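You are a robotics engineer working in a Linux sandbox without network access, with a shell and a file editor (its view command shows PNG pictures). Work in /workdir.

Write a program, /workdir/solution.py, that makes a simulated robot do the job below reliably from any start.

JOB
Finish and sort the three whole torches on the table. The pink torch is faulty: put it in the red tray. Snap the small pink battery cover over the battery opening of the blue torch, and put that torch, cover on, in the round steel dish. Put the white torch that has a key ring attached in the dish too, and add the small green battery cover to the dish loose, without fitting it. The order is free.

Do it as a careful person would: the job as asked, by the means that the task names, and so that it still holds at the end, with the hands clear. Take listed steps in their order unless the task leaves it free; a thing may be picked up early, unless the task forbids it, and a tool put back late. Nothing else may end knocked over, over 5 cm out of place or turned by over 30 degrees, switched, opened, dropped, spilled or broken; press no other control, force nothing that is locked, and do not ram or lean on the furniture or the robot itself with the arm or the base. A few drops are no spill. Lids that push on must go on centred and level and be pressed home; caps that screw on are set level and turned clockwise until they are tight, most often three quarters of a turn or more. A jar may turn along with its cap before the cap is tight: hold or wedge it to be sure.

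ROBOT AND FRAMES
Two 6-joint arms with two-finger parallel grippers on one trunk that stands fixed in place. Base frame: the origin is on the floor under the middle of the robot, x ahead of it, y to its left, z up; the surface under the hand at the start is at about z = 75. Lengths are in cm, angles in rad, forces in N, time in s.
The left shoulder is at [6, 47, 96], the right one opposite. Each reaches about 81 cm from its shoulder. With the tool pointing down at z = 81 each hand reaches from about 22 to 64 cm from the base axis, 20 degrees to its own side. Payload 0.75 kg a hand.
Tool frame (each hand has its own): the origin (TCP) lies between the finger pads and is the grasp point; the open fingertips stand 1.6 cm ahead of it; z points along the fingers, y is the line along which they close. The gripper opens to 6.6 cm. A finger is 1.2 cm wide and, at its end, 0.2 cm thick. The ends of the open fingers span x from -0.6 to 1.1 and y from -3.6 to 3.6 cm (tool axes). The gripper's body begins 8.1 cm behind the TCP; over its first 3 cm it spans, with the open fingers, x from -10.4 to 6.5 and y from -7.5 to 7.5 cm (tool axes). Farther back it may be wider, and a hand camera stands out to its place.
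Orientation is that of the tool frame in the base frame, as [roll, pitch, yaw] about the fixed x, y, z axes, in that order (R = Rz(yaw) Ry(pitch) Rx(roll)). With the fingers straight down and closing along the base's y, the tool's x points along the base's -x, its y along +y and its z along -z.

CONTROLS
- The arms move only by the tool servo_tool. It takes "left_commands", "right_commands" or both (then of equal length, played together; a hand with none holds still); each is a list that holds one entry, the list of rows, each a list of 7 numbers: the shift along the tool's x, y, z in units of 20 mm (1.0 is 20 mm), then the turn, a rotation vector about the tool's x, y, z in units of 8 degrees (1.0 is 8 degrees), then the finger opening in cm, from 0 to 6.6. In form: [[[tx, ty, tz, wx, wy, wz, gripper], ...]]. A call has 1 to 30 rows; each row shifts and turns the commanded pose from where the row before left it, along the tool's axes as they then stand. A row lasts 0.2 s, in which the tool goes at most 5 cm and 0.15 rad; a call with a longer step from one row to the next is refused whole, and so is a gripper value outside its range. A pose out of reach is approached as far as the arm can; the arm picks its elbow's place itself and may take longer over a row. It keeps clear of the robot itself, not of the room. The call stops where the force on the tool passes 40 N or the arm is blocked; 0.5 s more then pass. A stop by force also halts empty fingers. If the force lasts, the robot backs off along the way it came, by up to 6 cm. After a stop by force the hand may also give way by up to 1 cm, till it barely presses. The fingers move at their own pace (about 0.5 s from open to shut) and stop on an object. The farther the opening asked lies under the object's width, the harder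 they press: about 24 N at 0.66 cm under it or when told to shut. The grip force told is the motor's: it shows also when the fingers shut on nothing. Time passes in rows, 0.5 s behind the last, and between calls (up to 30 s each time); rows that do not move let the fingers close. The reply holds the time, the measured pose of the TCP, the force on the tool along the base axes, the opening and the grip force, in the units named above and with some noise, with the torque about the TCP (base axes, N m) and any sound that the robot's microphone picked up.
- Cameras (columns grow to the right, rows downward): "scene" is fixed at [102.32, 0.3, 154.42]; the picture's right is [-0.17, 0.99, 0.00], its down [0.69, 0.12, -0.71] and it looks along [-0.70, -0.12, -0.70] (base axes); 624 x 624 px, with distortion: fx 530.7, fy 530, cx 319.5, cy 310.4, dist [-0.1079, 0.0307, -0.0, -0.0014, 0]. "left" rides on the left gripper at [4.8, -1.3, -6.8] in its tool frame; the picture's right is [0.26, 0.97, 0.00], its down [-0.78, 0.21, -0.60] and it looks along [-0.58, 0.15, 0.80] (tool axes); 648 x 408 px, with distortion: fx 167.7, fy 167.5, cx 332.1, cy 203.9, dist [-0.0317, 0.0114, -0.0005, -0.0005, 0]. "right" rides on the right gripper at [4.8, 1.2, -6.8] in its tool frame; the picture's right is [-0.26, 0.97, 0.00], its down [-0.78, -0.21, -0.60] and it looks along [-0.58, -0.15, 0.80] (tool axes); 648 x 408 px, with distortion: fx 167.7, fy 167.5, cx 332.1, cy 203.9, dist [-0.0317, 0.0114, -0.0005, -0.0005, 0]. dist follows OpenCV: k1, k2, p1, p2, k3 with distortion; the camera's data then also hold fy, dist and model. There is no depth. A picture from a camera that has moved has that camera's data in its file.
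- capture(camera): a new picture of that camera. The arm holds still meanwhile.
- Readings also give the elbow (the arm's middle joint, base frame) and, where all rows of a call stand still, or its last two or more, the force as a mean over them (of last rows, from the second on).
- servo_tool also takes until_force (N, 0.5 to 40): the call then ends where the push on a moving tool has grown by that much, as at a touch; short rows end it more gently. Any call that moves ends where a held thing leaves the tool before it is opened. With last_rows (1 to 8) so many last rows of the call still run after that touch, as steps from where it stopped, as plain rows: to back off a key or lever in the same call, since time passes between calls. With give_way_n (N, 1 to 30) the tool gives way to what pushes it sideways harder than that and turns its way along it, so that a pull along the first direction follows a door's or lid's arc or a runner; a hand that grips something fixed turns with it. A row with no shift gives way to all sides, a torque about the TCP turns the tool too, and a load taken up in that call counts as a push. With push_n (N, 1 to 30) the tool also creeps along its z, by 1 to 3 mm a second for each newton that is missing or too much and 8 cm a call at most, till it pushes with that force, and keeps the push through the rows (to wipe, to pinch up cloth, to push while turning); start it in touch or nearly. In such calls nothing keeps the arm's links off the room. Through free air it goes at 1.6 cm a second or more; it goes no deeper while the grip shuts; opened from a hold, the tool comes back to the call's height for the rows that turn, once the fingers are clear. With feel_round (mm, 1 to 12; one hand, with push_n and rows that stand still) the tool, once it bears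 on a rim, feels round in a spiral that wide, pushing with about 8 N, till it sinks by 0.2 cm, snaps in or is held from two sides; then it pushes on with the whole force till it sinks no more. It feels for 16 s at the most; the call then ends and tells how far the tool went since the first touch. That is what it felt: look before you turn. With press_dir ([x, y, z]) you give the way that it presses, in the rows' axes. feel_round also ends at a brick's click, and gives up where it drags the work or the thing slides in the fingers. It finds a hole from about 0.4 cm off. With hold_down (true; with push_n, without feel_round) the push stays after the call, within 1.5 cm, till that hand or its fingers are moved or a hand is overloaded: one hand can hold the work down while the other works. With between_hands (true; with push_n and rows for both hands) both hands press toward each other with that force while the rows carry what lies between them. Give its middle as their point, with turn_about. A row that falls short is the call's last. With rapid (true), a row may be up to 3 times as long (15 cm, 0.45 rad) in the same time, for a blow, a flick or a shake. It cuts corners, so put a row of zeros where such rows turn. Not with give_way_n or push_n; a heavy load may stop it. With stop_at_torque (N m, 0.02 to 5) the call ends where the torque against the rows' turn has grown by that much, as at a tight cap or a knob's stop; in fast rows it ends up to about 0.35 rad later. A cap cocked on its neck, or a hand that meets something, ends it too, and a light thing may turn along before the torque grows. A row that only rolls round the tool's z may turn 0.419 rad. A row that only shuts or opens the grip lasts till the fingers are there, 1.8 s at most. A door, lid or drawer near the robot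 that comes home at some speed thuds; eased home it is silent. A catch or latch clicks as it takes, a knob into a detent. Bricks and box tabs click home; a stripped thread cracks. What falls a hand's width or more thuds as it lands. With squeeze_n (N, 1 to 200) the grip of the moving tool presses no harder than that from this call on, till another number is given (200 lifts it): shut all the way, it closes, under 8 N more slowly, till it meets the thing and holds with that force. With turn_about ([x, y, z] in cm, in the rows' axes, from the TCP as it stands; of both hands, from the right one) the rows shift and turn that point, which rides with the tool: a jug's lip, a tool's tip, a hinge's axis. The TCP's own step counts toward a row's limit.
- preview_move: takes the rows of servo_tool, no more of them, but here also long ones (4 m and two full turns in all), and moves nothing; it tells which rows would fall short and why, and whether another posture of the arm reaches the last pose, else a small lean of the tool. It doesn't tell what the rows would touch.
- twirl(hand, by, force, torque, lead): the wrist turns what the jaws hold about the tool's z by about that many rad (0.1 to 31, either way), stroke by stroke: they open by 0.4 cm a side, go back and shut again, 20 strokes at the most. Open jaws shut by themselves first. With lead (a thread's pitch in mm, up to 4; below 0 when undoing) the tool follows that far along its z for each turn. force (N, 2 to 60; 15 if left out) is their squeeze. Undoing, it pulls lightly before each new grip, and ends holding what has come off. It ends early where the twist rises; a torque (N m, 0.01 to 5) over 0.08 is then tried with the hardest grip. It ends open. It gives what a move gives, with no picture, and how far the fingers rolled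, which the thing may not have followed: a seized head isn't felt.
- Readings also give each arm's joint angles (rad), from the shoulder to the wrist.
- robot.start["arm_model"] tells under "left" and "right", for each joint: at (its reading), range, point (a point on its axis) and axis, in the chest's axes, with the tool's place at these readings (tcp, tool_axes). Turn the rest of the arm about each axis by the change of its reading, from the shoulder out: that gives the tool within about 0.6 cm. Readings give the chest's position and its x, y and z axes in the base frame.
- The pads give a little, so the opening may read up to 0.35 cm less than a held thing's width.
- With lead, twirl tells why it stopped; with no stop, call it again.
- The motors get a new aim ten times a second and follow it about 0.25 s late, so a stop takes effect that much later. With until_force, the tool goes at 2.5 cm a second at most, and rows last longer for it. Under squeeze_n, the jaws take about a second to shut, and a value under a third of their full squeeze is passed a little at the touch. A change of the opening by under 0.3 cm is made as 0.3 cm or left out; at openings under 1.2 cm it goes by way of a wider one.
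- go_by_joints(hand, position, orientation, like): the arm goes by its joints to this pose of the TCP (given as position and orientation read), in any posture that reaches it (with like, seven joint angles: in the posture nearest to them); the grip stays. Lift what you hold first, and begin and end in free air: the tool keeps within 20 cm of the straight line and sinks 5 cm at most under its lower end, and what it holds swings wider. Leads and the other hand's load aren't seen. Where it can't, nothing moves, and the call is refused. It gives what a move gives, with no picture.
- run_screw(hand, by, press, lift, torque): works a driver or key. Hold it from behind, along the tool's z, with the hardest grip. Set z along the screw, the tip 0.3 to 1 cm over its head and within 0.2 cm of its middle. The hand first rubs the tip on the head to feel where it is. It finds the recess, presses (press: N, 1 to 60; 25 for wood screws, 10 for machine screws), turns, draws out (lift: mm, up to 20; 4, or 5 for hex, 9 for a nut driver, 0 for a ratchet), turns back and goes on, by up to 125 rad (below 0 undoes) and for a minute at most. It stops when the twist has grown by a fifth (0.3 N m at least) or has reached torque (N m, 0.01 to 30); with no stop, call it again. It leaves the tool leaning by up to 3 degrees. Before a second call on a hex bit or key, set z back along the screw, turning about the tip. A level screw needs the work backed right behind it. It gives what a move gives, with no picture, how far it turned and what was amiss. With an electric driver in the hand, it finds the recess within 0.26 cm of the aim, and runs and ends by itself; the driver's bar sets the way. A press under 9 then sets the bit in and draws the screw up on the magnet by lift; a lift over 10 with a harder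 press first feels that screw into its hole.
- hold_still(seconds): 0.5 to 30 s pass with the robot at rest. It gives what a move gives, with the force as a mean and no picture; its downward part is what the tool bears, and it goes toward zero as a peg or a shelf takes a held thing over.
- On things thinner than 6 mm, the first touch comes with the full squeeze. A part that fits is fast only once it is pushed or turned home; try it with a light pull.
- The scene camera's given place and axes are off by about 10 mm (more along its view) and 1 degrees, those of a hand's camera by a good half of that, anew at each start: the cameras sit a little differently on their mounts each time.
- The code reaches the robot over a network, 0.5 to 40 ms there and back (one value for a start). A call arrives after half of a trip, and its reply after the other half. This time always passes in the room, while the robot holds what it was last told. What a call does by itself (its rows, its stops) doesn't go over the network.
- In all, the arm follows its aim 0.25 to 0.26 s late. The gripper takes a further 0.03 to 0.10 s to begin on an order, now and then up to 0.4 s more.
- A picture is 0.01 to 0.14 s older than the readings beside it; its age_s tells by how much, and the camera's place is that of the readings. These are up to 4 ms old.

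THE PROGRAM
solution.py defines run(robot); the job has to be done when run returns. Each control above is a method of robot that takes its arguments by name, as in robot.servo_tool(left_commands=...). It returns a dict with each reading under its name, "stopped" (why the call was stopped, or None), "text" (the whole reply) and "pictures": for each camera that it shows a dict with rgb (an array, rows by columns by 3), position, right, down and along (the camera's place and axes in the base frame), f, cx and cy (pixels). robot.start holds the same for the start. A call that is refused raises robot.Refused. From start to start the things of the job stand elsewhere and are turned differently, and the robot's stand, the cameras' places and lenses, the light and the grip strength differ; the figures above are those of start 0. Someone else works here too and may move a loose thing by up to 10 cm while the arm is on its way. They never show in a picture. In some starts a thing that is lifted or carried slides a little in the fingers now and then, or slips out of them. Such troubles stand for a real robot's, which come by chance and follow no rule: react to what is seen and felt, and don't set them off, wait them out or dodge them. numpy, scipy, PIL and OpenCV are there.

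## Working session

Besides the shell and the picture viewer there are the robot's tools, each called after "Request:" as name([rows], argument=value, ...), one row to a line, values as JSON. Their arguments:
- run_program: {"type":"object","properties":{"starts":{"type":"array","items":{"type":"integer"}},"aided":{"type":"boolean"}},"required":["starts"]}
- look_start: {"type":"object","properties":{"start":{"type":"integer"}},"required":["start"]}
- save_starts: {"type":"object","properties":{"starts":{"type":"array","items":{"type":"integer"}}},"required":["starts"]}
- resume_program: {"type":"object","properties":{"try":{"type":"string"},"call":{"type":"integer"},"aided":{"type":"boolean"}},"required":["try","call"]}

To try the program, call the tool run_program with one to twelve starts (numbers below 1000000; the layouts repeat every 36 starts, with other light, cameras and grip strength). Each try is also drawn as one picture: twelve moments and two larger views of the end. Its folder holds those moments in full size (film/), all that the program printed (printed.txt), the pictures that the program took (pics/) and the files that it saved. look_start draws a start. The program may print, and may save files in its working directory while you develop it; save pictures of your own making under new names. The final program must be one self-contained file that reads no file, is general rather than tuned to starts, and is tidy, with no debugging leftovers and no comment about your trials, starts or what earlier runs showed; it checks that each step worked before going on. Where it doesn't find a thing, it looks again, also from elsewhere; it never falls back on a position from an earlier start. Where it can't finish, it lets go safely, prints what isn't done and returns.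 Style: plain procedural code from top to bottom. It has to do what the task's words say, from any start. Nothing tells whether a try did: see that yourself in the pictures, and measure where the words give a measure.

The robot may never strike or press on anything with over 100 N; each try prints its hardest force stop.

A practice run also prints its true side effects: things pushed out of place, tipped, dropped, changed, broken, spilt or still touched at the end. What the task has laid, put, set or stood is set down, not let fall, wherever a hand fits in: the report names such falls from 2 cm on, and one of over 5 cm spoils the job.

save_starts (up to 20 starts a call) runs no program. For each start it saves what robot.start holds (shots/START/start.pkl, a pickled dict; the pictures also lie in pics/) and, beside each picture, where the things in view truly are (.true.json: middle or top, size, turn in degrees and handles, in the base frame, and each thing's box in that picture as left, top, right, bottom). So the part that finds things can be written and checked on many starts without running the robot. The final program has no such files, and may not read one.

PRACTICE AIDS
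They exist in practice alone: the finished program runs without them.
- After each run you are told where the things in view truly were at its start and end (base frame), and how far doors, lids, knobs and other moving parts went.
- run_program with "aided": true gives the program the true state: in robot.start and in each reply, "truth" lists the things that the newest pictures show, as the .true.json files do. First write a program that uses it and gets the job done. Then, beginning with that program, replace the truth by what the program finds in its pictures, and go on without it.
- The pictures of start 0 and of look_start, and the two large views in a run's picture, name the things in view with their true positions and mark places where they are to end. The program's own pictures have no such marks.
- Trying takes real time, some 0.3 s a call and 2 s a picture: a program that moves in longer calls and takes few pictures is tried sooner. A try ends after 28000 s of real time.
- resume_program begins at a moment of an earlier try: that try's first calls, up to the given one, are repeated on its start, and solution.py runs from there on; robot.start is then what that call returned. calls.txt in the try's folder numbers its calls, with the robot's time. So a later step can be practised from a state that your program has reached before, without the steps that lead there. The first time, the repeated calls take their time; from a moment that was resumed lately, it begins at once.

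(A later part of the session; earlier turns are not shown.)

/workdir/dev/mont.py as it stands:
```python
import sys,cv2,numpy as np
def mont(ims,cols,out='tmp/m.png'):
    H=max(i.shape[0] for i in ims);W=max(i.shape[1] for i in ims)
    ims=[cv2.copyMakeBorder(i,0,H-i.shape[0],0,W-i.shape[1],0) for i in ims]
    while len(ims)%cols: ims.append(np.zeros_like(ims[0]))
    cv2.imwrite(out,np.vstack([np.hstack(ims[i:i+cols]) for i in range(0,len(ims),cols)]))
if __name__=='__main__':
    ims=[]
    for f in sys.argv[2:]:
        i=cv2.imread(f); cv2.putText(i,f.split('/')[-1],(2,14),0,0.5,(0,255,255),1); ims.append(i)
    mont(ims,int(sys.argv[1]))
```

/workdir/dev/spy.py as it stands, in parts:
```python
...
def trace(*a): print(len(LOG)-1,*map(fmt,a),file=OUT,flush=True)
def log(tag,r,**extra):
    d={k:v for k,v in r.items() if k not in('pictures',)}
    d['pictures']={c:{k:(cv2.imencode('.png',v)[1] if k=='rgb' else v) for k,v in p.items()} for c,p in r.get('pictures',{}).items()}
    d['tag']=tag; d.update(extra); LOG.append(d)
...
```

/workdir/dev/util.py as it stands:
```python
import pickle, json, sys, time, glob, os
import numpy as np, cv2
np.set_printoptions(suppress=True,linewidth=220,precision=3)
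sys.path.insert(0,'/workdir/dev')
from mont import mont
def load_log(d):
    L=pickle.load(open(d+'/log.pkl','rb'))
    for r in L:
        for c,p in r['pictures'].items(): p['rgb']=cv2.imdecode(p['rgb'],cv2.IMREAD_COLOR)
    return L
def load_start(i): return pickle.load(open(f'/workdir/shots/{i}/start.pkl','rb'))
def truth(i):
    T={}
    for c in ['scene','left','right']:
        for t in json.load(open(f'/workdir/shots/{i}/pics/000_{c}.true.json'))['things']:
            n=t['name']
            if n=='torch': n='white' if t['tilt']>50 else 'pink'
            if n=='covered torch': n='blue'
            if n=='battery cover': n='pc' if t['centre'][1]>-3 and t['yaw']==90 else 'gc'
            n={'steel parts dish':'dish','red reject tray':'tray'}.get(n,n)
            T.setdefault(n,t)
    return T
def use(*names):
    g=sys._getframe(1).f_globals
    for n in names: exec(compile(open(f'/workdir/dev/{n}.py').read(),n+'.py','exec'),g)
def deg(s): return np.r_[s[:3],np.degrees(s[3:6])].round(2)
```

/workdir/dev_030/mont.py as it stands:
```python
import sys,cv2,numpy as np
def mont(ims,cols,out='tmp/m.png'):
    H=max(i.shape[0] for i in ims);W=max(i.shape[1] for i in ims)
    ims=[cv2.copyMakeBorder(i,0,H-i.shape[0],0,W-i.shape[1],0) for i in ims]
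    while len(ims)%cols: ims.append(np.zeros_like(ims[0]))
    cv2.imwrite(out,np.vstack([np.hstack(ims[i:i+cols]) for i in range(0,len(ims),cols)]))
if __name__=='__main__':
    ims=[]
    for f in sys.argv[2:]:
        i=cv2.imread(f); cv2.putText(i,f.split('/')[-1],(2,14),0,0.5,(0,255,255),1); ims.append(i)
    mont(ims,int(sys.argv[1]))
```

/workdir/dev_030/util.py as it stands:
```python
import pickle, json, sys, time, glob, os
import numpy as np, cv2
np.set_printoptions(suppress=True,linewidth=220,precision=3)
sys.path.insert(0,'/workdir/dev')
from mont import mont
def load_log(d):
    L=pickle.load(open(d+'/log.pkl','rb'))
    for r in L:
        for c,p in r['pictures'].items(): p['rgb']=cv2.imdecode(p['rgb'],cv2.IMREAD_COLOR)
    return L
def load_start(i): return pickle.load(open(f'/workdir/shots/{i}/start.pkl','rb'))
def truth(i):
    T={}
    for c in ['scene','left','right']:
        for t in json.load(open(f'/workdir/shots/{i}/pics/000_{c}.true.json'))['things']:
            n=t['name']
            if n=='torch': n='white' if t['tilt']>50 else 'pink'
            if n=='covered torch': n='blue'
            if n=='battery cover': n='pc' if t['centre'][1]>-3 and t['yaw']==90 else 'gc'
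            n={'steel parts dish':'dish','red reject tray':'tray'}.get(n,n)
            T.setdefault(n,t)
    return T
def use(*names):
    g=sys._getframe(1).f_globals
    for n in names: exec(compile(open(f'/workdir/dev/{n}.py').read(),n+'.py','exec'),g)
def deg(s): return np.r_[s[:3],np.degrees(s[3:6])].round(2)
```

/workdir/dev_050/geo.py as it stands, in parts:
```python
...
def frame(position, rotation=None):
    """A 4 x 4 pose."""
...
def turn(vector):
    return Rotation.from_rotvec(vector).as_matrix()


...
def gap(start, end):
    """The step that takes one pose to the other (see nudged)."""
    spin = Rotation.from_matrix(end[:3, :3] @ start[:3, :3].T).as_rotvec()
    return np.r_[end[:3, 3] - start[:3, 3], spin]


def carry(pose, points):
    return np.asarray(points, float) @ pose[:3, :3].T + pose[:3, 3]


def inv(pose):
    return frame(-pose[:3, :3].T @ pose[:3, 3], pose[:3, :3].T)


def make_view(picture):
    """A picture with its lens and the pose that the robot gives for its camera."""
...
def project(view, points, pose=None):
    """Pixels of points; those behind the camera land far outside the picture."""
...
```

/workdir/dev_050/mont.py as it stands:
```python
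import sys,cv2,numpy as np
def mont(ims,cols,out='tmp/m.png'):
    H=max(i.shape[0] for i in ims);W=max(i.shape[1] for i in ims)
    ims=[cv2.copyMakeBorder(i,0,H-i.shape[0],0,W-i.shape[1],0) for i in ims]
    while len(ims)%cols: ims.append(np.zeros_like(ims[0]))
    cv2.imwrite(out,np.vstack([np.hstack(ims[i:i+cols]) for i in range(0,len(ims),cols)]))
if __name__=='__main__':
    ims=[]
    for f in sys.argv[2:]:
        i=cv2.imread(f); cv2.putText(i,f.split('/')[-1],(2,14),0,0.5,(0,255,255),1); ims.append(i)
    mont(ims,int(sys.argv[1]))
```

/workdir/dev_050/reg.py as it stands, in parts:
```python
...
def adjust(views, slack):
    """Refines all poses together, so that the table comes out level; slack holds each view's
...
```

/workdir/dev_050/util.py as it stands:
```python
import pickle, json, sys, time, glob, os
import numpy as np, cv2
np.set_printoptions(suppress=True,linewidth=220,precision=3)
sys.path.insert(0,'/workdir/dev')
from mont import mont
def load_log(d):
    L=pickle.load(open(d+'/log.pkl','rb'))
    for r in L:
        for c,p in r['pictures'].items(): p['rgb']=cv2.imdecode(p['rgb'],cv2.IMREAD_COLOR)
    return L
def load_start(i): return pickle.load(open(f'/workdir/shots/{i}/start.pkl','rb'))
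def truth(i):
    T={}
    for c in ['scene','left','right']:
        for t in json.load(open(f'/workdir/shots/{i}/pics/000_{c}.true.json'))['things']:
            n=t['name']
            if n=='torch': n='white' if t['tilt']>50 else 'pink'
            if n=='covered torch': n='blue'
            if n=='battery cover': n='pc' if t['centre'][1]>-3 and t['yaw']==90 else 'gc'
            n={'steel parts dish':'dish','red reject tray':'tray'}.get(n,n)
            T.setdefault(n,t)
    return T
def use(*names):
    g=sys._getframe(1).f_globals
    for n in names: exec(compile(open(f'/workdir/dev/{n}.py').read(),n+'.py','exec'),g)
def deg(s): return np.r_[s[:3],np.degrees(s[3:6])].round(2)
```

Request:
run_program(starts=[1,2,3,12], aided=true)

```text
start 1: the program ran to its end; ended at 718 s after 342 calls; force stops 0; side effects: none; picture: runs/051_start1/film.png
truly, at the start (base frame, cm): torch middle [44.3, -4.1, 76.5], turned 104.0 degrees; red reject tray middle [36.6, 19.6, 76.7], turned -25.0 degrees; covered torch middle [26.1, -21.1, 76.5], turned 177.0 degrees; steel parts dish middle [44.5, -27.9, 76.7], turned 110.0 degrees; battery cover middle [33.1, -21.7, 75.2], turned 172.0 degrees; torch middle [64.9, -32.9, 76.2], turned -69.0 degrees; battery cover middle [35.0, 0.0, 75.2], turned 90.0 degrees; mating upper half middle [57.0, 3.8, 75.7], turned 41.0 degrees; lower shell middle [58.5, -0.1, 75.7], turned 71.0 degrees; light module middle [58.4, -6.1, 75.7], turned -131.0 degrees; light module middle [58.1, -12.0, 75.5], turned -96.0 degrees; mating upper half middle [63.0, -0.7, 75.7], turned -166.0 degrees; light module middle [61.6, -7.7, 75.7], turned -106.0 degrees; mating upper half middle [64.1, -3.7, 75.9], turned 112.0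 degrees; mating upper half middle [64.9, 3.5, 75.5], turned 161.0 degrees; light module middle [62.3, -10.5, 75.7], turned 59.0 degrees
truly, at the end (base frame, cm): torch middle [34.7, 18.5, 76.6], turned 128.0 degrees; red reject tray middle [36.6, 19.6, 76.7], turned -25.0 degrees; covered torch middle [45.0, -29.7, 76.9], turned -165.0 degrees; steel parts dish middle [44.6, -27.6, 76.7], turned 116.0 degrees; torch middle [43.2, -25.2, 76.7], turned -144.0 degrees; press lever middle [53.9, 41.2, 100.2], turned to -0.0 degrees (shut 0.0, open 100.0); battery cover middle [45.7, -29.5, 78.8], turned -169.0 degrees; press ram middle [59.0, 37.0, 91.0], slid to -0.0 (shut 0.0, open 5.2); screw jar middle [46.0, 56.0, 78.0], turned 90.0 degrees; hair tie middle [66.7, -46.2, 81.1], turned 90.0 degrees; tuck box lid middle [67.0, -47.0, 80.4], turned to -0.0 degrees (shut 0.0, open 150.0)
truly, parts that move: press lever turns from 0 (shut) to 100 (open) degrees: -0 at the start, -0 to -0 on the way, -0 at the end; press ram slides from 0 (shut) to 52 (open) mm: -0 at the start, -0 to -0 on the way, -0 at the end; screwdriver run key slides from 0 (shut) to 2 (open) mm: -0 at the start, -0 to -0 on the way, -0 at the end; screwdriver direction slider slides from 0 (shut) to 7 (open) mm: 0 at the start, 0 to 0 on the way, 0 at the end; torch button slides from 0 (shut) to 1 (open) mm: -0 at the start, -0 to -0 on the way, -0 at the end; tuck box lid turns from 0 (shut) to 150 (open) degrees: -0 at the start, -0 to -0 on the way, -0 at the end
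Not done: the blue torch is not in the dish.

start 2: the program ran to its end; ended at 481 s after 271 calls; force stops 0; side effects: none; picture: runs/051_start2/film.png
truly, at the start (base frame, cm): torch middle [41.8, 1.5, 76.5], turned -125.0 degrees; red reject tray middle [33.0, 27.9, 76.7], turned 164.0 degrees; covered torch middle [32.5, 1.1, 76.5], turned 34.0 degrees; steel parts dish middle [49.8, -17.5, 76.7], turned 13.0 degrees; battery cover middle [37.1, -26.3, 75.2], turned -37.0 degrees; torch middle [64.9, -22.9, 76.2], turned -69.0 degrees; battery cover middle [35.0, 10.0, 75.2], turned 90.0 degrees; mating upper half middle [57.0, 13.8, 75.7], turned 41.0 degrees; lower shell middle [58.5, 9.9, 75.7], turned 71.0 degrees; light module middle [58.4, 3.9, 75.7], turned -131.0 degrees; light module middle [58.1, -2.0, 75.5], turned -96.0 degrees; light module middle [61.6, 2.3, 75.7], turned -106.0 degrees; mating upper half middle [63.0, 9.3, 75.7], turned -166.0 degrees; light module middle [62.3, -0.5, 75.7], turned 59.0 degrees; mating upper half middle [64.1, 6.3, 75.9], turned 112.0 degrees; mating upper half middle [64.9, 13.5, 75.5], turned 161.0 degrees
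truly, at the end (base frame, cm): torch middle [34.6, 29.3, 76.6], turned -56.0 degrees; red reject tray middle [33.0, 27.9, 76.7], turned 164.0 degrees; covered torch middle [51.3, -19.5, 76.9], turned 41.0 degrees; steel parts dish middle [49.8, -17.5, 76.7], turned 13.0 degrees; battery cover middle [47.1, -16.1, 75.6], turned 65.0 degrees; torch middle [49.6, -16.8, 76.6], turned 33.0 degrees; press ram middle [59.0, 47.0, 91.0], slid to -0.0 (shut 0.0, open 5.2); battery cover middle [51.0, -20.2, 78.8], turned 42.0 degrees; microfibre cloth middle [29.8, -66.3, 75.3], its own corners [[40.6, -76.5, 75.3], [40.1, -56.1, 75.3], [19.5, -56.5, 75.3], [20.0, -76.9, 75.4]], 100% lying open; index card middle [51.0, -57.0, 75.1], turned 90.0 degrees; hair tie middle [66.7, -36.2, 81.1], turned 90.0 degrees; mating upper half middle [57.0, 13.8, 75.7], turned 41.0 degrees; tuck box lid middle [67.0, -37.0, 80.4], turned to -0.0 degrees (shut 0.0, open 150.0)
truly, parts that move: press lever turns from 0 (shut) to 100 (open) degrees: -0 at the start, -0 to -0 on the way, -0 at the end; press ram slides from 0 (shut) to 52 (open) mm: -0 at the start, -0 to -0 on the way, -0 at the end; screwdriver direction slider slides from 0 (shut) to 7 (open) mm: 0 at the start, 0 to 0 on the way, 0 at the end; tuck box lid turns from 0 (shut) to 150 (open) degrees: -0 at the start, -0 to -0 on the way, -0 at the end; module switch slides from 0 (shut) to 0 (open) mm: -0 at the start, -0 to -0 on the way, -0 at the end; torch button slides from 0 (shut) to 1 (open) mm: -0 at the start, -0 to -0 on the way, -0 at the end

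start 3: the program ran to its end; ended at 429 s after 240 calls; force stops 0; side effects: none; picture: runs/051_start3/film.png
truly, at the start (base frame, cm): torch middle [53.2, 15.4, 76.5], turned -9.0 degrees; red reject tray middle [38.5, 29.1, 76.7], turned 147.0 degrees; covered torch middle [27.9, 3.1, 76.5], turned 164.0 degrees; steel parts dish middle [50.3, -14.0, 76.7], turned -81.0 degrees; battery cover middle [43.9, -30.7, 75.2], turned 20.0 degrees; torch middle [69.9, -27.9, 76.2], turned -69.0 degrees; battery cover middle [40.0, 5.0, 75.2], turned 90.0 degrees; mating upper half middle [62.0, 8.8, 75.7], turned 41.0 degrees; press lever middle [58.9, 46.2, 100.2], turned to -0.0 degrees (shut 0.0, open 100.0); lower shell middle [63.5, 4.9, 75.7], turned 71.0 degrees; light module middle [63.1, -7.0, 75.5], turned -96.0 degrees; press ram middle [64.0, 42.0, 91.0], slid to -0.0 (shut 0.0, open 5.2); light module middle [63.4, -1.1, 75.7], turned -131.0 degrees
truly, at the end (base frame, cm): torch middle [38.0, 26.5, 76.6], turned -5.0 degrees; red reject tray middle [38.5, 29.1, 76.7], turned 147.0 degrees; covered torch middle [51.2, -14.6, 76.8], turned 32.0 degrees; steel parts dish middle [50.3, -14.0, 76.7], turned -81.0 degrees; torch middle [49.3, -12.4, 76.7], turned 24.0 degrees; press lever middle [58.9, 46.2, 100.2], turned to -0.0 degrees (shut 0.0, open 100.0); press ram middle [64.0, 42.0, 91.0], slid to -0.0 (shut 0.0, open 5.2); microfibre cloth middle [34.8, -71.3, 75.3], its own corners [[45.6, -81.5, 75.3], [45.1, -61.1, 75.3], [24.5, -61.5, 75.3], [25.0, -81.9, 75.4]], 100% lying open; battery cover middle [49.8, -14.0, 78.2], turned 33.0 degrees; index card middle [56.0, -62.0, 75.1], turned 90.0 degrees
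truly, parts that move: press lever turns from 0 (shut) to 100 (open) degrees: -0 at the start, -0 to -0 on the way, -0 at the end; press ram slides from 0 (shut) to 52 (open) mm: -0 at the start, -0 to -0 on the way, -0 at the end; tuck box lid turns from 0 (shut) to 150 (open) degrees: -0 at the start, -0 to -0 on the way, -0 at the end; torch button slides from 0 (shut) to 1 (open) mm: -0 at the start, -0 to -0 on the way, -0 at the end

start 12: the program ran to its end; ended at 820 s after 365 calls; force stops 0; side effects: none; picture: runs/051_start12/film.png
truly, at the start (base frame, cm): torch middle [53.6, 12.0, 76.5], turned 139.0 degrees; red reject tray middle [29.0, 20.5, 76.7], turned 102.0 degrees; covered torch middle [41.9, -3.9, 76.5], turned 96.0 degrees; steel parts dish middle [47.5, -19.2, 76.7], turned -158.0 degrees; battery cover middle [26.5, -19.2, 75.2], turned 7.0 degrees; torch middle [69.9, -27.9, 76.2], turned -69.0 degrees; pliers middle [34.9, 78.8, 75.8], turned 180.0 degrees; screw jar middle [51.0, 61.0, 78.0], turned 90.0 degrees; press lever middle [58.9, 46.2, 100.2], turned to -0.0 degrees (shut 0.0, open 100.0); kitchen scale middle [61.0, 74.0, 75.9], turned 90.0 degrees; battery cover middle [40.0, 5.0, 75.2], turned 90.0 degrees; light module middle [63.1, -7.0, 75.5], turned -96.0 degrees; press ram middle [64.0, 42.0, 91.0], slid to -0.0 (shut 0.0, open 5.2); light module middle [67.0, -10.9, 75.5], turned -80.0 degrees; light module middle [63.4, -1.1, 75.7], turned -131.0 degrees; kitchen scale tare button middle [69.6, 79.5, 76.9], slid to -0.0 (shut 0.0, open 0.2)
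truly, at the end (base frame, cm): torch middle [30.2, 22.5, 76.6], turned 150.0 degrees; red reject tray middle [29.0, 20.5, 76.7], turned 102.0 degrees; covered torch middle [49.1, -20.2, 76.9], turned 48.0 degrees; steel parts dish middle [47.5, -19.2, 76.7], turned -158.0 degrees; battery cover middle [47.3, -19.1, 75.6], turned 19.0 degrees; torch middle [46.7, -17.5, 76.6], turned 22.0 degrees; press lever middle [58.9, 46.2, 100.2], turned to -0.0 degrees (shut 0.0, open 100.0); battery cover middle [48.9, -21.0, 78.8], turned 48.0 degrees; press ram middle [64.0, 42.0, 91.0], slid to -0.0 (shut 0.0, open 5.2); screw jar middle [51.0, 61.0, 78.0], turned 90.0 degrees; microfibre cloth middle [34.8, -71.3, 75.3], its own corners [[45.6, -81.5, 75.3], [45.1, -61.1, 75.3], [24.5, -61.5, 75.3], [25.0, -81.9, 75.4]], 100% lying open; index card middle [56.0, -62.0, 75.1], turned 90.0 degrees
truly, parts that move: press lever turns from 0 (shut) to 100 (open) degrees: -0 at the start, -0 to -0 on the way, -0 at the end; press ram slides from 0 (shut) to 52 (open) mm: -0 at the start, -0 to -0 on the way, -0 at the end; kitchen scale tare button slides from 0 (shut) to 2 (open) mm: -0 at the start, -0 to -0 on the way, -0 at the end; tuck box lid turns from 0 (shut) to 150 (open) degrees: -0 at the start, -0 to -0 on the way, -0 at the end; torch button slides from 0 (shut) to 1 (open) mm: -0 at the start, -0 to 0.2 on the way, -0 at the end; module switch slides from 0 (shut) to 0 (open) mm: -0 at the start, -0 to -0 on the way, -0 at the end; screwdriver run key slides from 0 (shut) to 2 (open) mm: -0 at the start, -0 to -0 on the way, -0 at the end
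Not done: the blue torch is not in the dish.
```

```bash
cd /workdir; cat > tmp/t.sh <<'E'
#!/bin/bash
# compact trace: t.sh RUN [from [to]]
awk -v a=${2:-0} -v b=${3:-9999} '$1>=a && $1<=b || $1!~/^[0-9]/' runs/$1*/trace.txt | grep -v -E '^[0-9]+ +(T \[|down|near True True|load True 0.[6-9]|changed .* 0.0$| ?at |press|cover 0.[5-9])' | cut -c1-${W:-150}
E
chmod +x tmp/t.sh; tmp/t.sh 051_start1/ 2>/dev/null | head -5; sed -i 's#runs/$1\*/#runs/$1/#' tmp/t.sh; tmp/t.sh 051_start1
```

```text
26 map 7
27   sight dish 0.76 <[ 44.82 -28.94  75.  ] [ 1.  1. -0.]>
27   sight tray 0.82 <[36.86 19.76 75.  ] [ -1.  -1. 155.]>
27   sight pink torch 0.84 <[44.68 -4.45 76.5 ] [ -0.   7. 104.]>
27   sight white torch 0.82 <[ 65.81 -33.91  76.2 ] [-97.   0. -67.]>
27   sight blue torch 0.83 <[ 26.22 -21.83  76.5 ] [ -0.   6. 177.]>
27   sight pink cover 0.95 <[35.28 -0.2  75.  ] [  0.   0. -90.]>
27   sight green cover 0.9 <[ 33.35 -22.48  75.  ] [  1.  -0. 172.]>
27 reach pink torch 0.8 0.6
30 confirm pink torch 0.78 True <[44.77 -4.74 76.52] [  0.   7. 104.]>
30 pick left pink torch [-30.     0.   126.05] 1 2.6
38  shut 2.39 2.6 [-0.01  0.    0.01 -0.   -0.1  -0.  ]
38 put in pink torch <[35.15 21.45 78.23] [179.  18. 135.]>
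42  vessel 0.89 [ 0.01  0.    0.    0.2   0.3  -0.7 ] 0.45 [ 0.09  0.    0.   -0.4  -0.8   0.3 ]
54   changed tray 22.9
54   sight tray 0.76 <[36.84 19.72 75.  ] [ -1.  -2. 154.]>
54   sight pink torch 0.83 <[34.49 19.4  76.2 ] [-97.   1. 130.]>
54   changed tray 23.2
54 SORTED pink torch True True
54 reach green cover 0.3 0.3
56 confirm green cover 0.93 True <[ 33.4  -22.54  75.01] [ -0.  -1. 172.]>
56 pick right green cover [  0.     0.   -11.46] -1 1.27
62  hollow 0.0
67  shut 1.1 1.27 [ 0.07  0.    0.07 -0.    0.3  -0.  ]
67 put in green cover <[ 44.48 -29.11  77.51] [-179.    9. -150.]>
70  vessel 0.43 [-0.   -0.08  0.   -0.5   0.8   0.3 ] 0.4 [-0.16  0.02  0.03 -1.    0.9   0.5 ]
82   changed dish 6.2
82   sight dish 0.73 <[ 44.82 -28.94  75.  ] [ 1.  1. -0.]>
82   changed dish 6.2
82 SORTED green cover True True
82 reach white torch 1.1 1.1
85 confirm white torch 0.63 True <[ 65.86 -33.92  76.22] [-97.   1. -67.]>
85 pick right white torch [ 15.    15.   126.05] 1 2.7
94  shut 2.41 2.7 [-0.05  0.    0.06 -0.   -0.   -0.  ]
94 put in white torch <[ 42.21 -28.43  78.39] [ 180.    0. -152.]>
97  vessel 0.56 [-0.01 -0.1   0.   -0.5   0.8   1.4 ] 0.34 [-0.16 -0.01  0.01 -2.2   0.2   0.1 ]
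109   changed dish 20.8
109   sight dish 0.66 <[ 44.83 -28.92  75.  ] [ 2.  1. -0.]>
109   changed green cover 5.6
109   changed dish 21.0
109 SORTED white torch True True
109 reach pink cover 100.0 0.4
112 confirm pink cover 0.93 True <[35.32 -0.5  75.  ] [ 0. -1. 90.]>
112 pick left pink cover [-12.     0.   -11.46] 1 1.27
118  hollow 0.006
123  shut 1.08 1.27 [ 0.03 -0.    0.22  0.   -0.3  -0.  ]
123 set down pink cover <[32. -2. 75.] [ 0.  0. 90.]>
134 reach pink cover 0.8 0.5
138 confirm blue torch 0.85 True <[ 26.33 -21.91  76.53] [ -0.   7. 178.]>
138 pick right blue torch [ 40.     0.   -63.03] 1 2.36
146  shut 2.14 2.36 [ 0.   -0.    0.07 -0.   -0.    0.  ]
147  window 0.36236334
162 confirm pink cover 0.94 True <[32.08 -2.1  75.02] [ 0.  1. 89.]>
162 pick left pink cover [-24.     0.   -11.46] -1 1.27
168  hollow 0.0
172  shut 1.06 1.27 [-0.16 -0.    0.17  0.   -0.2  -0.  ]
174  load True 0.55 [ 0.08  0.09 -0.15 -0.    0.4  -0.1 ]
174 STATE ahead
177  load True 0.57 [ 0.09  0.09 -0.11 -0.    0.7  -0.2 ]
194  cover 0.49 [-0.03  0.04  0.27  0.1   0.1   0.1 ] [-0.02  0.03  0.27  0.1   0.1  -0.7 ]
221 !! heard: snap
225 put in blue torch <[ 46.97 -30.4   78.99] [-180.  -26. -165.]>
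229  vessel 0.56 [ 0.16  0.29  0.   -0.1   0.4  -0.4 ] 0.29 [ 0.17  0.37  0.04  0.2  -0.    2.6 ]
242   changed dish 43.6
242   changed white torch 26.3
242   sight white torch 0.66 <[ 43.67 -26.1   76.5 ] [   0.    7. -146.]>
242   sight blue torch 0.57 <[69.17 11.11 76.2 ] [  97.    0. -179.]>
242   sight pink cover 0.81 <[ 44.43 -28.38  75.  ] [   1.    0. -162.]>
242   changed green cover 9.8
242 SORTED blue torch True False
262   sight blue torch 0.58 <[69.17 11.1  76.2 ] [  97.    0. -179.]>
262 SORTED blue torch False False
282   sight blue torch 0.58 <[69.18 11.11 76.2 ] [  97.    0. -179.]>
282 SORTED blue torch False False
302   sight blue torch 0.56 <[68.98 11.12 76.2 ] [  97.    0. -179.]>
302 SORTED blue torch False False
322   sight blue torch 0.57 <[69.13 11.09 76.2 ] [  97.    0. -180.]>
322 SORTED blue torch False False
342   sight blue torch 0.58 <[69.16 11.1  76.2 ] [  97.    0. -179.]>
342 SORTED blue torch False False
342 real time 456
```

```bash
cd /workdir; for s in 2 3 12; do echo == $s; tmp/t.sh 051_start$s | grep -v -E "changed|SORTED .* True True|reach|put in" | awk '!/sight blue torch 0.5/' ; done
```

```text
== 2
26 map 7
27   sight dish 0.94 <[ 49.84 -17.31  75.  ] [-0.  0. -2.]>
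27   sight tray 0.86 <[32.97 27.42 74.99] [  1.  -0. 165.]>
27   sight pink torch 0.9 <[41.68  1.43 76.5 ] [   0.    7. -126.]>
27   sight white torch 0.81 <[ 64.71 -22.62  76.2 ] [-97.  -1. -67.]>
27   sight blue torch 0.75 <[32.6   1.05 76.5 ] [ 0.  7. 35.]>
27   sight pink cover 0.94 <[34.96  9.75 75.  ] [-0.  0. 91.]>
27   sight green cover 0.91 <[ 37.18 -26.04  75.  ] [  0.  -1. -35.]>
30 confirm pink torch 0.89 True <[41.75  1.4  76.49] [   1.    8. -125.]>
30 pick left pink torch [ 15.     8.   126.05] -1 2.59
38  shut 2.42 2.59 [ 0.05  0.    0.   -0.    0.1   0.  ]
42  vessel 0.83 [-0.05 -0.01 -0.   -0.4   0.4  -0.  ] 0.5 [ 0.15  0.08 -0.03 -0.2  -0.4  -0.7 ]
54   sight tray 0.81 <[33.01 27.4  75.  ] [  1.  -1. 164.]>
54   sight pink torch 0.7 <[34.23 28.91 76.2 ] [-97.  -0. -55.]>
56 confirm green cover 0.84 True <[ 37.23 -26.03  74.98] [ -0.  -1. -37.]>
56 pick right green cover [  0.     0.   -11.46] 1 1.27
62  hollow 0.0
67  shut 1.12 1.27 [ 0.03  0.   -0.1  -0.   -0.1   0.  ]
70  vessel 0.89 [ 0.02 -0.01  0.   -0.2   0.1  -0.7 ] 0.36 [-0.06 -0.03 -0.03  0.2  -0.2   0.4 ]
83   sight dish 0.91 <[ 49.84 -17.31  75.  ] [-0.  0. -2.]>
86 confirm white torch 0.77 True <[ 64.76 -22.64  76.18] [-98.  -1. -67.]>
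86 pick right white torch [  0.    21.   126.05] 1 2.69
96  shut 2.45 2.69 [ 0.06 -0.   -0.14  0.    0.2   0.  ]
99  vessel 0.88 [ 0.02 -0.    0.   -0.2   0.   -0.1 ] 0.37 [ -0.06  -0.02  -0.02  -0.1   -0.6  -16.5 ]
112   sight dish 0.9 <[ 49.83 -17.31  75.  ] [-0.  0. -2.]>
115 confirm blue torch 0.86 True <[32.6   1.01 76.48] [-0.  7. 35.]>
115 pick left blue torch [  0.     0.   126.05] 1 2.6
125  shut 2.42 2.6 [ 0.06  0.   -0.08 -0.   -0.   -0.  ]
125 set down blue torch <[40.   4.  76.5] [-0.  7. 45.]>
139   sight blue torch 0.77 <[39.91  4.32 76.5 ] [ 0.  7. 46.]>
142 confirm blue torch 0.88 True <[39.92  4.29 76.46] [ 1.  7. 46.]>
142 pick right blue torch [ 24.     0.   -63.03] 1 2.36
151  shut 2.17 2.36 [ 0.05 -0.   -0.05  0.    0.   -0.  ]
151 set down blue torch <[32.   -2.   78.15] [45. 90.  0.]>
157  load False 0.73 [-0.03  0.02  0.27  2.9  -2.8   0.8 ]
164 confirm blue torch 0.99 True <[31.97 -1.87 78.16] [168.  89. 123.]>
164 pick right blue torch [ 40.     0.   -63.03] 1 2.36
173  shut 2.13 2.36 [-0.03  0.   -0.05  0.    0.1   0.  ]
174  window 0.5368475
189 confirm pink cover 0.95 True <[35.03  9.76 74.99] [-0. -0. 90.]>
189 pick left pink cover [-24.     0.   -11.46] -1 1.27
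195  hollow 0.0
200  shut 1.08 1.27 [-0.06  0.   -0.08 -0.   -0.    0.  ]
202 STATE ahead
228  cover 1.0 [-0.08  0.01  0.    0.    0.    0.  ] [ 0.12  0.01  0.   -0.   -0.    0.1 ]
252 !! heard: snap
259  vessel 0.88 [-0.   0.   0.  -0.   0.2 -0.7] 0.57 [ -0.1   -0.07  -0.03  -0.7   -0.2  -17.1 ]
271   sight dish 0.8 <[ 49.84 -17.31  75.  ] [-0.  1. -2.]>
271   sight pink cover 0.7 <[ 48.77 -21.03  75.  ] [  -0.   -0. -148.]>
271 real time 320
== 3
26 map 7
27   sight dish 0.8 <[ 50.5  -13.88  75.  ] [-0.  1. -0.]>
27   sight tray 0.86 <[38.69 28.76 75.  ] [ -0.  -0. 146.]>
27   sight pink torch 0.81 <[53.32 15.3  76.5 ] [ 0.  7. -9.]>
27   sight white torch 0.86 <[ 69.91 -27.48  76.2 ] [-97.  -0. -67.]>
27   sight blue torch 0.84 <[28.2  3.1 76.5] [ -1.   7. 164.]>
27   sight pink cover 0.93 <[40.19  5.01 75.  ] [-0.  0. 91.]>
27   sight green cover 0.9 <[ 44.13 -30.3   75.  ] [-0. -1. 20.]>
30 confirm pink torch 0.88 True <[53.25 15.23 76.47] [-0.  7. -9.]>
30 pick left pink torch [ 15.     0.   126.05] 1 2.6
38  shut 2.44 2.6 [-0.07  0.   -0.06 -0.   -0.1  -0.  ]
41  vessel 0.85 [ 0.03 -0.01  0.    0.4  -0.2  -0.2 ] 0.51 [-0.12  0.07 -0.02 -0.   -0.3   0.6 ]
54   sight tray 0.8 <[38.69 28.76 75.  ] [ -0.  -1. 147.]>
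54   sight pink torch 0.63 <[38.06 26.79 76.2 ] [97. -0. -8.]>
56 confirm green cover 0.72 True <[ 44.24 -30.24  74.99] [  -0.   -1. -163.]>
56 pick right green cover [  0.     0.   -11.46] 1 1.27
62  hollow 0.001
66  shut 1.09 1.27 [ 0.03 -0.   -0.12 -0.    0.2   0.  ]
69  vessel 0.49 [ 0.06 -0.08  0.   -0.4  -0.3   0.5 ] 0.5 [-0.02  0.02 -0.05 -0.9  -0.8   2.1 ]
82   sight dish 0.77 <[ 50.5  -13.88  75.  ] [-0.  1.  0.]>
85 confirm white torch 0.84 True <[ 69.95 -27.5   76.19] [-98.  -1. -67.]>
85 pick right white torch [ 15.    26.   126.05] 1 2.67
94  shut 2.44 2.67 [-0.07 -0.   -0.09  0.   -0.5  -0.  ]
97  vessel 0.51 [ 0.06 -0.12  0.   -0.7  -0.4   0.3 ] 0.41 [-0.07  0.08 -0.02  0.   -0.4   0.4 ]
110   sight dish 0.77 <[ 50.5  -13.85  75.  ] [-0.  0. -0.]>
110   sight white torch 0.72 <[ 49.5  -11.97  76.5 ] [-0.  7. 30.]>
110   sight green cover 0.57 <[68.43 14.99 75.  ] [ -0.   0. 152.]>
113 confirm blue torch 0.91 True <[28.26  3.02 76.48] [  0.   7. 164.]>
113 pick right blue torch [ 24.     0.   -63.03] 1 2.36
122  shut 2.16 2.36 [ 0.06 -0.    0.07  0.    0.1  -0.  ]
122 set down blue torch <[32.   -2.   78.15] [60. 90.  0.]>
134 confirm blue torch 0.99 True <[31.92 -1.98 78.17] [-164.   90.  137.]>
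134 pick right blue torch [ 40.     0.   -63.03] 1 2.36
143  shut 2.16 2.36 [-0.03 -0.   -0.    0.   -0.2   0.  ]
144  window 0.6102043
160 confirm pink cover 0.88 True <[40.24  4.97 74.98] [-0. -1. 90.]>
160 pick left pink cover [-24.     0.   -11.46] -1 1.27
165  hollow 0.0
169  shut 1.09 1.27 [-0.11  0.   -0.01 -0.   -0.2  -0.  ]
171 STATE ahead
221 !! heard: snap
228  vessel 0.42 [ 0.   -0.01  0.   -0.1   0.   -0.  ] 0.36 [-0.03  0.01 -0.01 -0.6  -0.2  -0.2 ]
240   sight dish 0.63 <[ 50.49 -13.86  75.  ] [ 0.  1. -0.]>
240   sight pink cover 0.59 <[ 48.69 -12.48  75.  ] [   0.    0. -155.]>
240 real time 287
== 12
27 map 7
28   sight dish 0.94 <[ 47.68 -19.25  75.  ] [-0.  1. -0.]>
28   sight tray 0.89 <[29.09 20.03 75.  ] [ -0.  -0. 102.]>
28   sight pink torch 0.91 <[53.48 11.81 76.5 ] [  0.   7. 140.]>
28   sight white torch 0.9 <[ 69.93 -27.76  76.2 ] [-97.  -0. -67.]>
28   sight blue torch 0.8 <[41.9  -4.14 76.5 ] [ 0.  6. 97.]>
28   sight pink cover 0.94 <[40.01  4.69 75.  ] [-0.  0. 91.]>
28   sight green cover 0.9 <[ 26.82 -19.35  75.  ] [  -0.    1. -172.]>
31 confirm pink torch 0.86 True <[53.59 11.74 76.47] [ -0.   6. 139.]>
31 pick left pink torch [-15.     0.   126.05] 1 2.6
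40  shut 2.36 2.6 [ 0.04 -0.   -0.02  0.    0.1   0.  ]
44  vessel 0.72 [-0.02  0.01  0.    0.2   0.2   0.1 ] 0.6 [ 0.03 -0.02 -0.02 -0.1   0.5   0.  ]
56   sight tray 0.83 <[29.11 20.05 75.  ] [  0.  -0. 102.]>
56   sight pink torch 0.92 <[29.81 22.21 76.2 ] [ 97.   1. 149.]>
58 confirm green cover 0.88 True <[ 26.85 -19.36  74.98] [0. 1. 7.]>
58 pick right green cover [  0.     0.   -11.46] -1 1.27
64  hollow 0.0
69  shut 1.1 1.27 [ 0.03 -0.   -0.1   0.   -0.1   0.  ]
72  vessel 0.77 [ 0.02  0.01  0.   -0.    0.2  -0.4 ] 0.56 [-0.07 -0.01 -0.05 -0.2  -1.1   0.7 ]
85   sight dish 0.9 <[ 47.68 -19.25  75.  ] [-0.  1. -0.]>
88 confirm white torch 0.87 True <[ 69.98 -27.75  76.18] [-98.  -1. -67.]>
88 pick right white torch [ 15.    26.   126.05] 1 2.67
98  shut 2.43 2.67 [ 0.06 -0.   -0.06  0.    0.1   0.  ]
101  vessel 0.73 [ 0.03  0.01  0.   -0.2  -0.1   1.3 ] 0.44 [-0.08 -0.02 -0.02  0.1  -0.4   8.6 ]
114   sight dish 0.89 <[ 47.64 -19.24  75.  ] [-0.  1. -0.]>
114   sight white torch 0.7 <[62.27  8.44 76.2 ] [97.  0. 40.]>
114   sight white torch 0.56 <[64.09 42.34 76.2 ] [-97.   0. -85.]>
117 confirm blue torch 0.87 True <[41.97 -4.15 76.5 ] [ 0.  7. 97.]>
117 pick right blue torch [ 24.     0.   -63.03] 1 2.36
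127  shut 2.18 2.36 [ 0.01  0.   -0.03 -0.   -0.1  -0.  ]
127 set down blue torch <[32.   -2.   78.15] [45. 90.  0.]>
134  load False 0.81 [ 0.03 -0.04  0.13  0.2  -1.   -0.5 ]
140 confirm blue torch 0.99 True <[31.87 -1.95 78.15] [154.  90. 108.]>
140 pick right blue torch [ 40.     0.   -63.03] 1 2.36
149  shut 2.16 2.36 [ 0.08 -0.   -0.04  0.    0.1   0.  ]
150  window 0.57368606
166 confirm pink cover 0.9 True <[40.04  4.71 74.98] [-0. -1. 90.]>
166 pick left pink cover [-24.     0.   -11.46] -1 1.27
172  hollow 0.004
177  shut 1.1 1.27 [-0.05  0.   -0.03 -0.    0.    0.  ]
179 STATE ahead
230 !! heard: snap
237  vessel 0.86 [-0.01  0.01  0.    0.    0.4  -0.1 ] 0.45 [-0.03 -0.04 -0.02 -0.7   0.1   9.1 ]
249   sight white torch 0.7 <[62.27  8.44 76.2 ] [97.  0. 39.]>
249   sight white torch 0.58 <[64.09 42.34 76.2 ] [-97.   0. -85.]>
249   sight pink cover 0.63 <[ 47.05 -21.98  75.  ] [  -0.   -0. -145.]>
249 SORTED blue torch True False
263   sight dish 0.67 <[ 47.57 -19.27  75.01] [ 0. -0. -0.]>
285   sight pink cover 0.62 <[ 47.01 -22.07  75.  ] [ 0.  0. 39.]>
285 SORTED blue torch False False
305   sight pink cover 0.63 <[ 47.05 -22.02  75.  ] [  -0.   -0. -145.]>
305 SORTED blue torch False False
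322   sight blue torch 0.6 <[ 50.47 -20.79  76.2 ] [97. -0. 60.]>
325   sight pink cover 0.62 <[ 47.03 -22.09  75.  ] [ 0.  0. 40.]>
325 SORTED blue torch False False
330   sight blue torch 0.61 <[71.58 15.87 76.2 ] [ 97.   0. 151.]>
342   sight blue torch 0.6 <[ 49.42 -21.87  76.5 ] [   0.    7. -110.]>
345   sight pink cover 0.6 <[ 47.11 -22.01  75.  ] [  -0.   -0. -143.]>
345 SORTED blue torch False False
365   sight pink cover 0.62 <[ 47.07 -22.01  75.  ] [  -0.   -0. -145.]>
365 SORTED blue torch False False
365 real time 556
```

```bash
cd /workdir; cat > tmp/d1.py <<'E'
import sys; sys.path.insert(0,'dev')
from util import *
use('geo','kin','arm','reg','fing','shape','models','col','find')
ims=[]
for s,ns,xy in((1,(27,109,242),(44.8,-28.9)),(2,(27,112,271),(49.8,-17.3)),(3,(27,110,240),(50.5,-13.9)),(12,(28,114,249),(47.7,-19.2))):
    L=pickle.load(open(f'runs/051_start{s}/log.pkl','rb')); M=pickle.load(open(f'runs/051_start{s}/views.pkl','rb'))['map']
    for n in ns:
        p=dict(L[n]['pictures']['scene']); p['rgb']=cv2.imdecode(p['rgb'],1); v=make_view(p); v['pose']=M[0]['pose']
        c=project(v,np.array([*xy,77.])).astype(int); i=cv2.resize(v['rgb'][c[1]-50:c[1]+50,c[0]-50:c[0]+50,::-1],(300,300),interpolation=cv2.INTER_CUBIC); ims.append(i)
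mont(ims,6)
E
python tmp/d1.py
```

```text
(no output)
```

View /workdir/tmp/m.png

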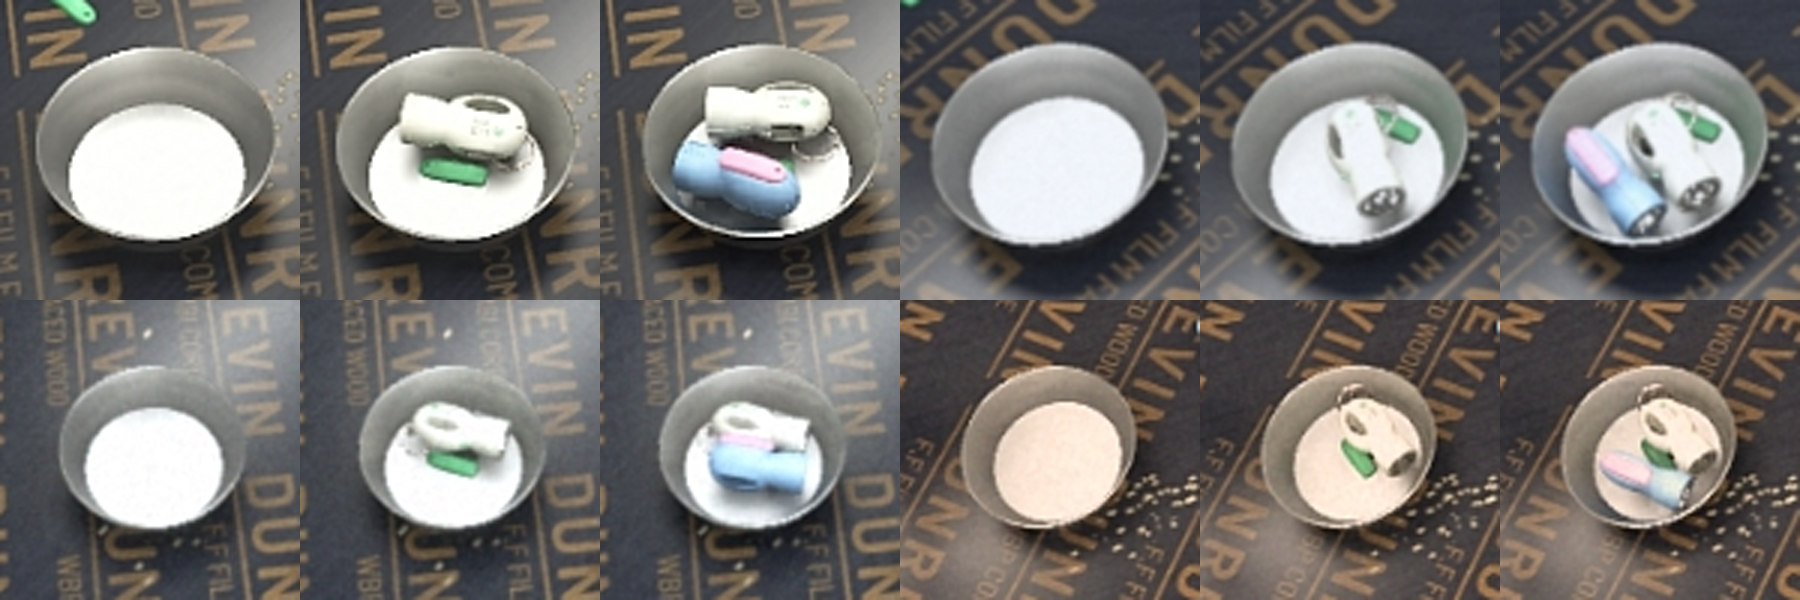

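```bash
cd /workdir; cat > tmp/d2.py <<'E'
import sys; sys.path.insert(0,'dev')
from util import *
use('geo','kin','arm','reg','fing','shape','models','col','find')
N={'pink torch':'pink','blue torch':'blue','white torch':'white','pink cover':'pc','green cover':'gc','dish':'dish','tray':'tray'}
import re
for d in sys.argv[1:]:
    i=int(d.split('start')[1]); T=truth(i); A=[];B=[]; seen=set()
    for l in open(f'runs/{d}/trace.txt'):
        m=re.match(r'(\d+) +(?:sight )?(dish|tray|\w+ torch|\w+ cover) (?:[\d.]+ )?<\[ *(\S+) +(\S+)',l)
        if m and int(m[1])<32 and m[2] not in seen and N[m[2]] in T: seen.add(m[2]); A.append(complex(float(m[3]),float(m[4]))); B.append(complex(*T[N[m[2]]]['centre'][:2]))
    A,B=np.array(A),np.array(B); k=np.vdot(A-A.mean(),B-B.mean())/np.vdot(A-A.mean(),A-A.mean()); t=B.mean()-k*A.mean()
    V=pickle.load(open(f'runs/{d}/views.pkl','rb')); M=V['map']
    print(d,'scale %.3f rot %.2f'%(1/abs(k),np.degrees(np.angle(k))),'res',np.abs(k*A+t-B).round(2))
    mounts={}
    for j,v in enumerate(M):
        z=k*complex(*v['pose'][:2,3])+t; P=frame([z.real,z.imag,75+(v['pose'][2,3]-75)*abs(k)],turn([0,0,np.angle(k)])@v['pose'][:3,:3])
        if j==0: print('   scene',deg(gap(v['given'],P))); continue
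        m=frame([4.8,-1.3 if j<4 else 1.2,-6.8]); ax=np.array([[0.26,0.97,0],[-0.78,0.21,-0.6],[-0.58,0.15,0.8]]).T if j<4 else np.array([[-0.26,0.97,0],[-0.78,-0.21,-0.6],[-0.58,-0.15,0.8]]).T; m[:3,:3]=ax
        print('   cam',deg(gap(v['given'],P)),*[(carry(P@inv(m),[0,0,-b])-carry(v['given']@inv(m),[0,0,-b])).round(2) for b in(0,10,20)])
E
python tmp/d2.py 051_start1 051_start2 051_start3 051_start12
```

```text
051_start1 scale 1.023 rot 0.02 res [0.17 0.02 0.07 0.03 0.09 0.09 0.06]
   scene [-1.65  2.39 -2.37 -0.16  0.59  0.26]
   cam [ 0.02  0.53  0.15 -0.95  2.57 -0.26] [-0.29  0.4  -0.05] [ 0.16  0.56 -0.06] [ 0.6   0.73 -0.06]
   cam [ 0.19  0.57  0.27 -0.16  2.71  0.15] [-0.13  0.56  0.05] [0.34 0.59 0.04] [0.81 0.62 0.02]
   cam [-0.05  0.25  0.11 -1.04  2.41  0.29] [-0.33  0.15 -0.07] [ 0.08  0.33 -0.08] [ 0.5   0.51 -0.1 ]
   cam [-0.15 -0.27 -0.14  0.62  0.73 -1.49] [-0.2  -0.31 -0.18] [-0.08 -0.43 -0.19] [ 0.04 -0.55 -0.2 ]
   cam [-0.15 -0.3  -0.19  0.27  0.8  -1.66] [-0.21 -0.41 -0.25] [-0.07 -0.46 -0.26] [ 0.07 -0.51 -0.26]
   cam [-0.19 -0.13 -0.2   0.66  0.65 -1.74] [-0.22 -0.2  -0.23] [-0.11 -0.31 -0.24] [-0.01 -0.43 -0.24]
051_start2 scale 0.988 rot -0.25 res [0.1  0.05 0.08 0.04 0.07 0.06 0.06]
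   scene [ 1.7   0.06  0.23 -0.2  -0.51 -0.51]
   cam [-0.11  0.49  0.3  -2.92  2.9   2.32] [-0.41  0.33  0.14] [0.09 0.85 0.1 ] [0.58 1.37 0.07]
   cam [-0.11  0.36  0.38 -1.81  3.48  3.11] [-0.48  0.4   0.14] [0.13 0.73 0.11] [0.73 1.07 0.09]
   cam [-0.35  0.11  0.22 -2.97  2.49  3.38] [-0.57  0.03  0.08] [-0.16  0.56  0.05] [0.25 1.09 0.02]
   cam [-0.4  -0.52  0.36  5.51  2.17 -2.04] [-0.6  -0.04  0.31] [-0.24 -1.    0.27] [ 0.13 -1.96  0.23]
   cam [-0.41 -0.25  0.63  4.47  3.6  -3.01] [-0.78  0.05  0.44] [-0.16 -0.75  0.4 ] [ 0.45 -1.55  0.35]
   cam [-0.62  0.03  0.17  5.38  1.49 -3.39] [-0.7   0.39  0.19] [-0.48 -0.56  0.13] [-0.25 -1.5   0.08]
051_start3 scale 0.990 rot -0.12 res [0.09 0.06 0.06 0.04 0.06 0.05 0.05]
   scene [ 0.79 -1.25  0.84 -0.92 -0.38 -0.73]
   cam [-0.45  0.31  0.1  -3.82  0.5   0.56] [-0.49 -0.1   0.15] [-0.41  0.57  0.13] [-0.33  1.24  0.1 ]
   cam [-0.53  0.15  0.22 -3.44  1.55  1.12] [-0.69 -0.17  0.17] [-0.43  0.44  0.15] [-0.16  1.04  0.14]
   cam [-0.65  0.03 -0.03 -3.65  0.04  1.39] [-0.62 -0.28  0.05] [-0.63  0.36  0.02] [-0.63  0.99 -0.  ]
   cam [-0.59  0.41 -0.38 -4.69 -4.38  3.96] [-0.15  0.24 -0.05] [-0.95  1.01 -0.14] [-1.75  1.78 -0.24]
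   cam [-0.59  0.19 -0.59 -3.13 -5.48  5.09] [-0.07  0.29 -0.16] [-1.06  0.79 -0.23] [-2.04  1.28 -0.3 ]
   cam [-0.13 -0.18 -0.29 -4.56 -3.88  5.54] [ 0.19 -0.22 -0.05] [-0.51  0.54 -0.09] [-1.2   1.3  -0.14]
051_start12 scale 0.992 rot -0.36 res [0.04 0.06 0.06 0.02 0.09 0.04 0.04]
   scene [ 0.62 -0.09  1.05  0.03 -1.26 -0.15]
   cam [-0.23  0.23 -0.21  2.65 -1.25 -2.83] [-0.14  0.31 -0.17] [-0.37 -0.15 -0.17] [-0.59 -0.62 -0.18]
   cam [-0.17  0.37 -0.28  2.2  -1.88 -3.28] [-0.02  0.35 -0.16] [-0.36 -0.03 -0.18] [-0.71 -0.41 -0.19]
   cam [-0.06  0.49 -0.12  2.65 -0.96 -3.43] [-0.02  0.51 -0.09] [-0.2   0.06 -0.1 ] [-0.37 -0.39 -0.11]
   cam [-0.3   0.24 -0.16 -1.05 -0.7  -3.38] [-0.17 -0.17 -0.11] [-0.28  0.02 -0.12] [-0.38  0.22 -0.13]
   cam [-0.24  0.16 -0.16 -0.84 -0.94 -3.14] [-0.08 -0.21 -0.1 ] [-0.23 -0.06 -0.1 ] [-0.39  0.09 -0.11]
   cam [-0.28  0.15 -0.2  -1.04 -0.44 -3.05] [-0.17 -0.23 -0.18] [-0.24 -0.05 -0.18] [-0.32  0.13 -0.18]
```

```bash
cd /workdir; cat > tmp/d3.py <<'E'
import sys; sys.path.insert(0,'dev')
from util import *
use('geo','kin','arm','reg','fing','shape','models','col','find')
import copy
for d,s0 in (('051_start1',1.023),('051_start2',.988),('051_start3',.990),('051_start12',.992)):
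    M=pickle.load(open(f'runs/{d}/views.pkl','rb'))['map']; h0=M[0]['pose'][2,3]-75; o=[]
    for sl in ((2.0,0.015,0.5),(2.0,0.015,0.3),(3.0,0.02,0.3)):
        V=copy.deepcopy(M); adjust(V,[sl[:2]]+[(sl[2],0.08)]*(len(V)-1)); o.append(round(s0*(V[0]['pose'][2,3]-75)/h0,4))
    print(d,s0,o)
E
python tmp/d3.py
```

```text
051_start1 1.023 [np.float64(0.9989), np.float64(0.9968), np.float64(0.996)]
051_start2 0.988 [np.float64(0.9883), np.float64(0.9885), np.float64(0.9885)]
051_start3 0.99 [np.float64(1.0018), np.float64(1.003), np.float64(1.0035)]
051_start12 0.992 [np.float64(1.0008), np.float64(1.0018), np.float64(1.0022)]
```

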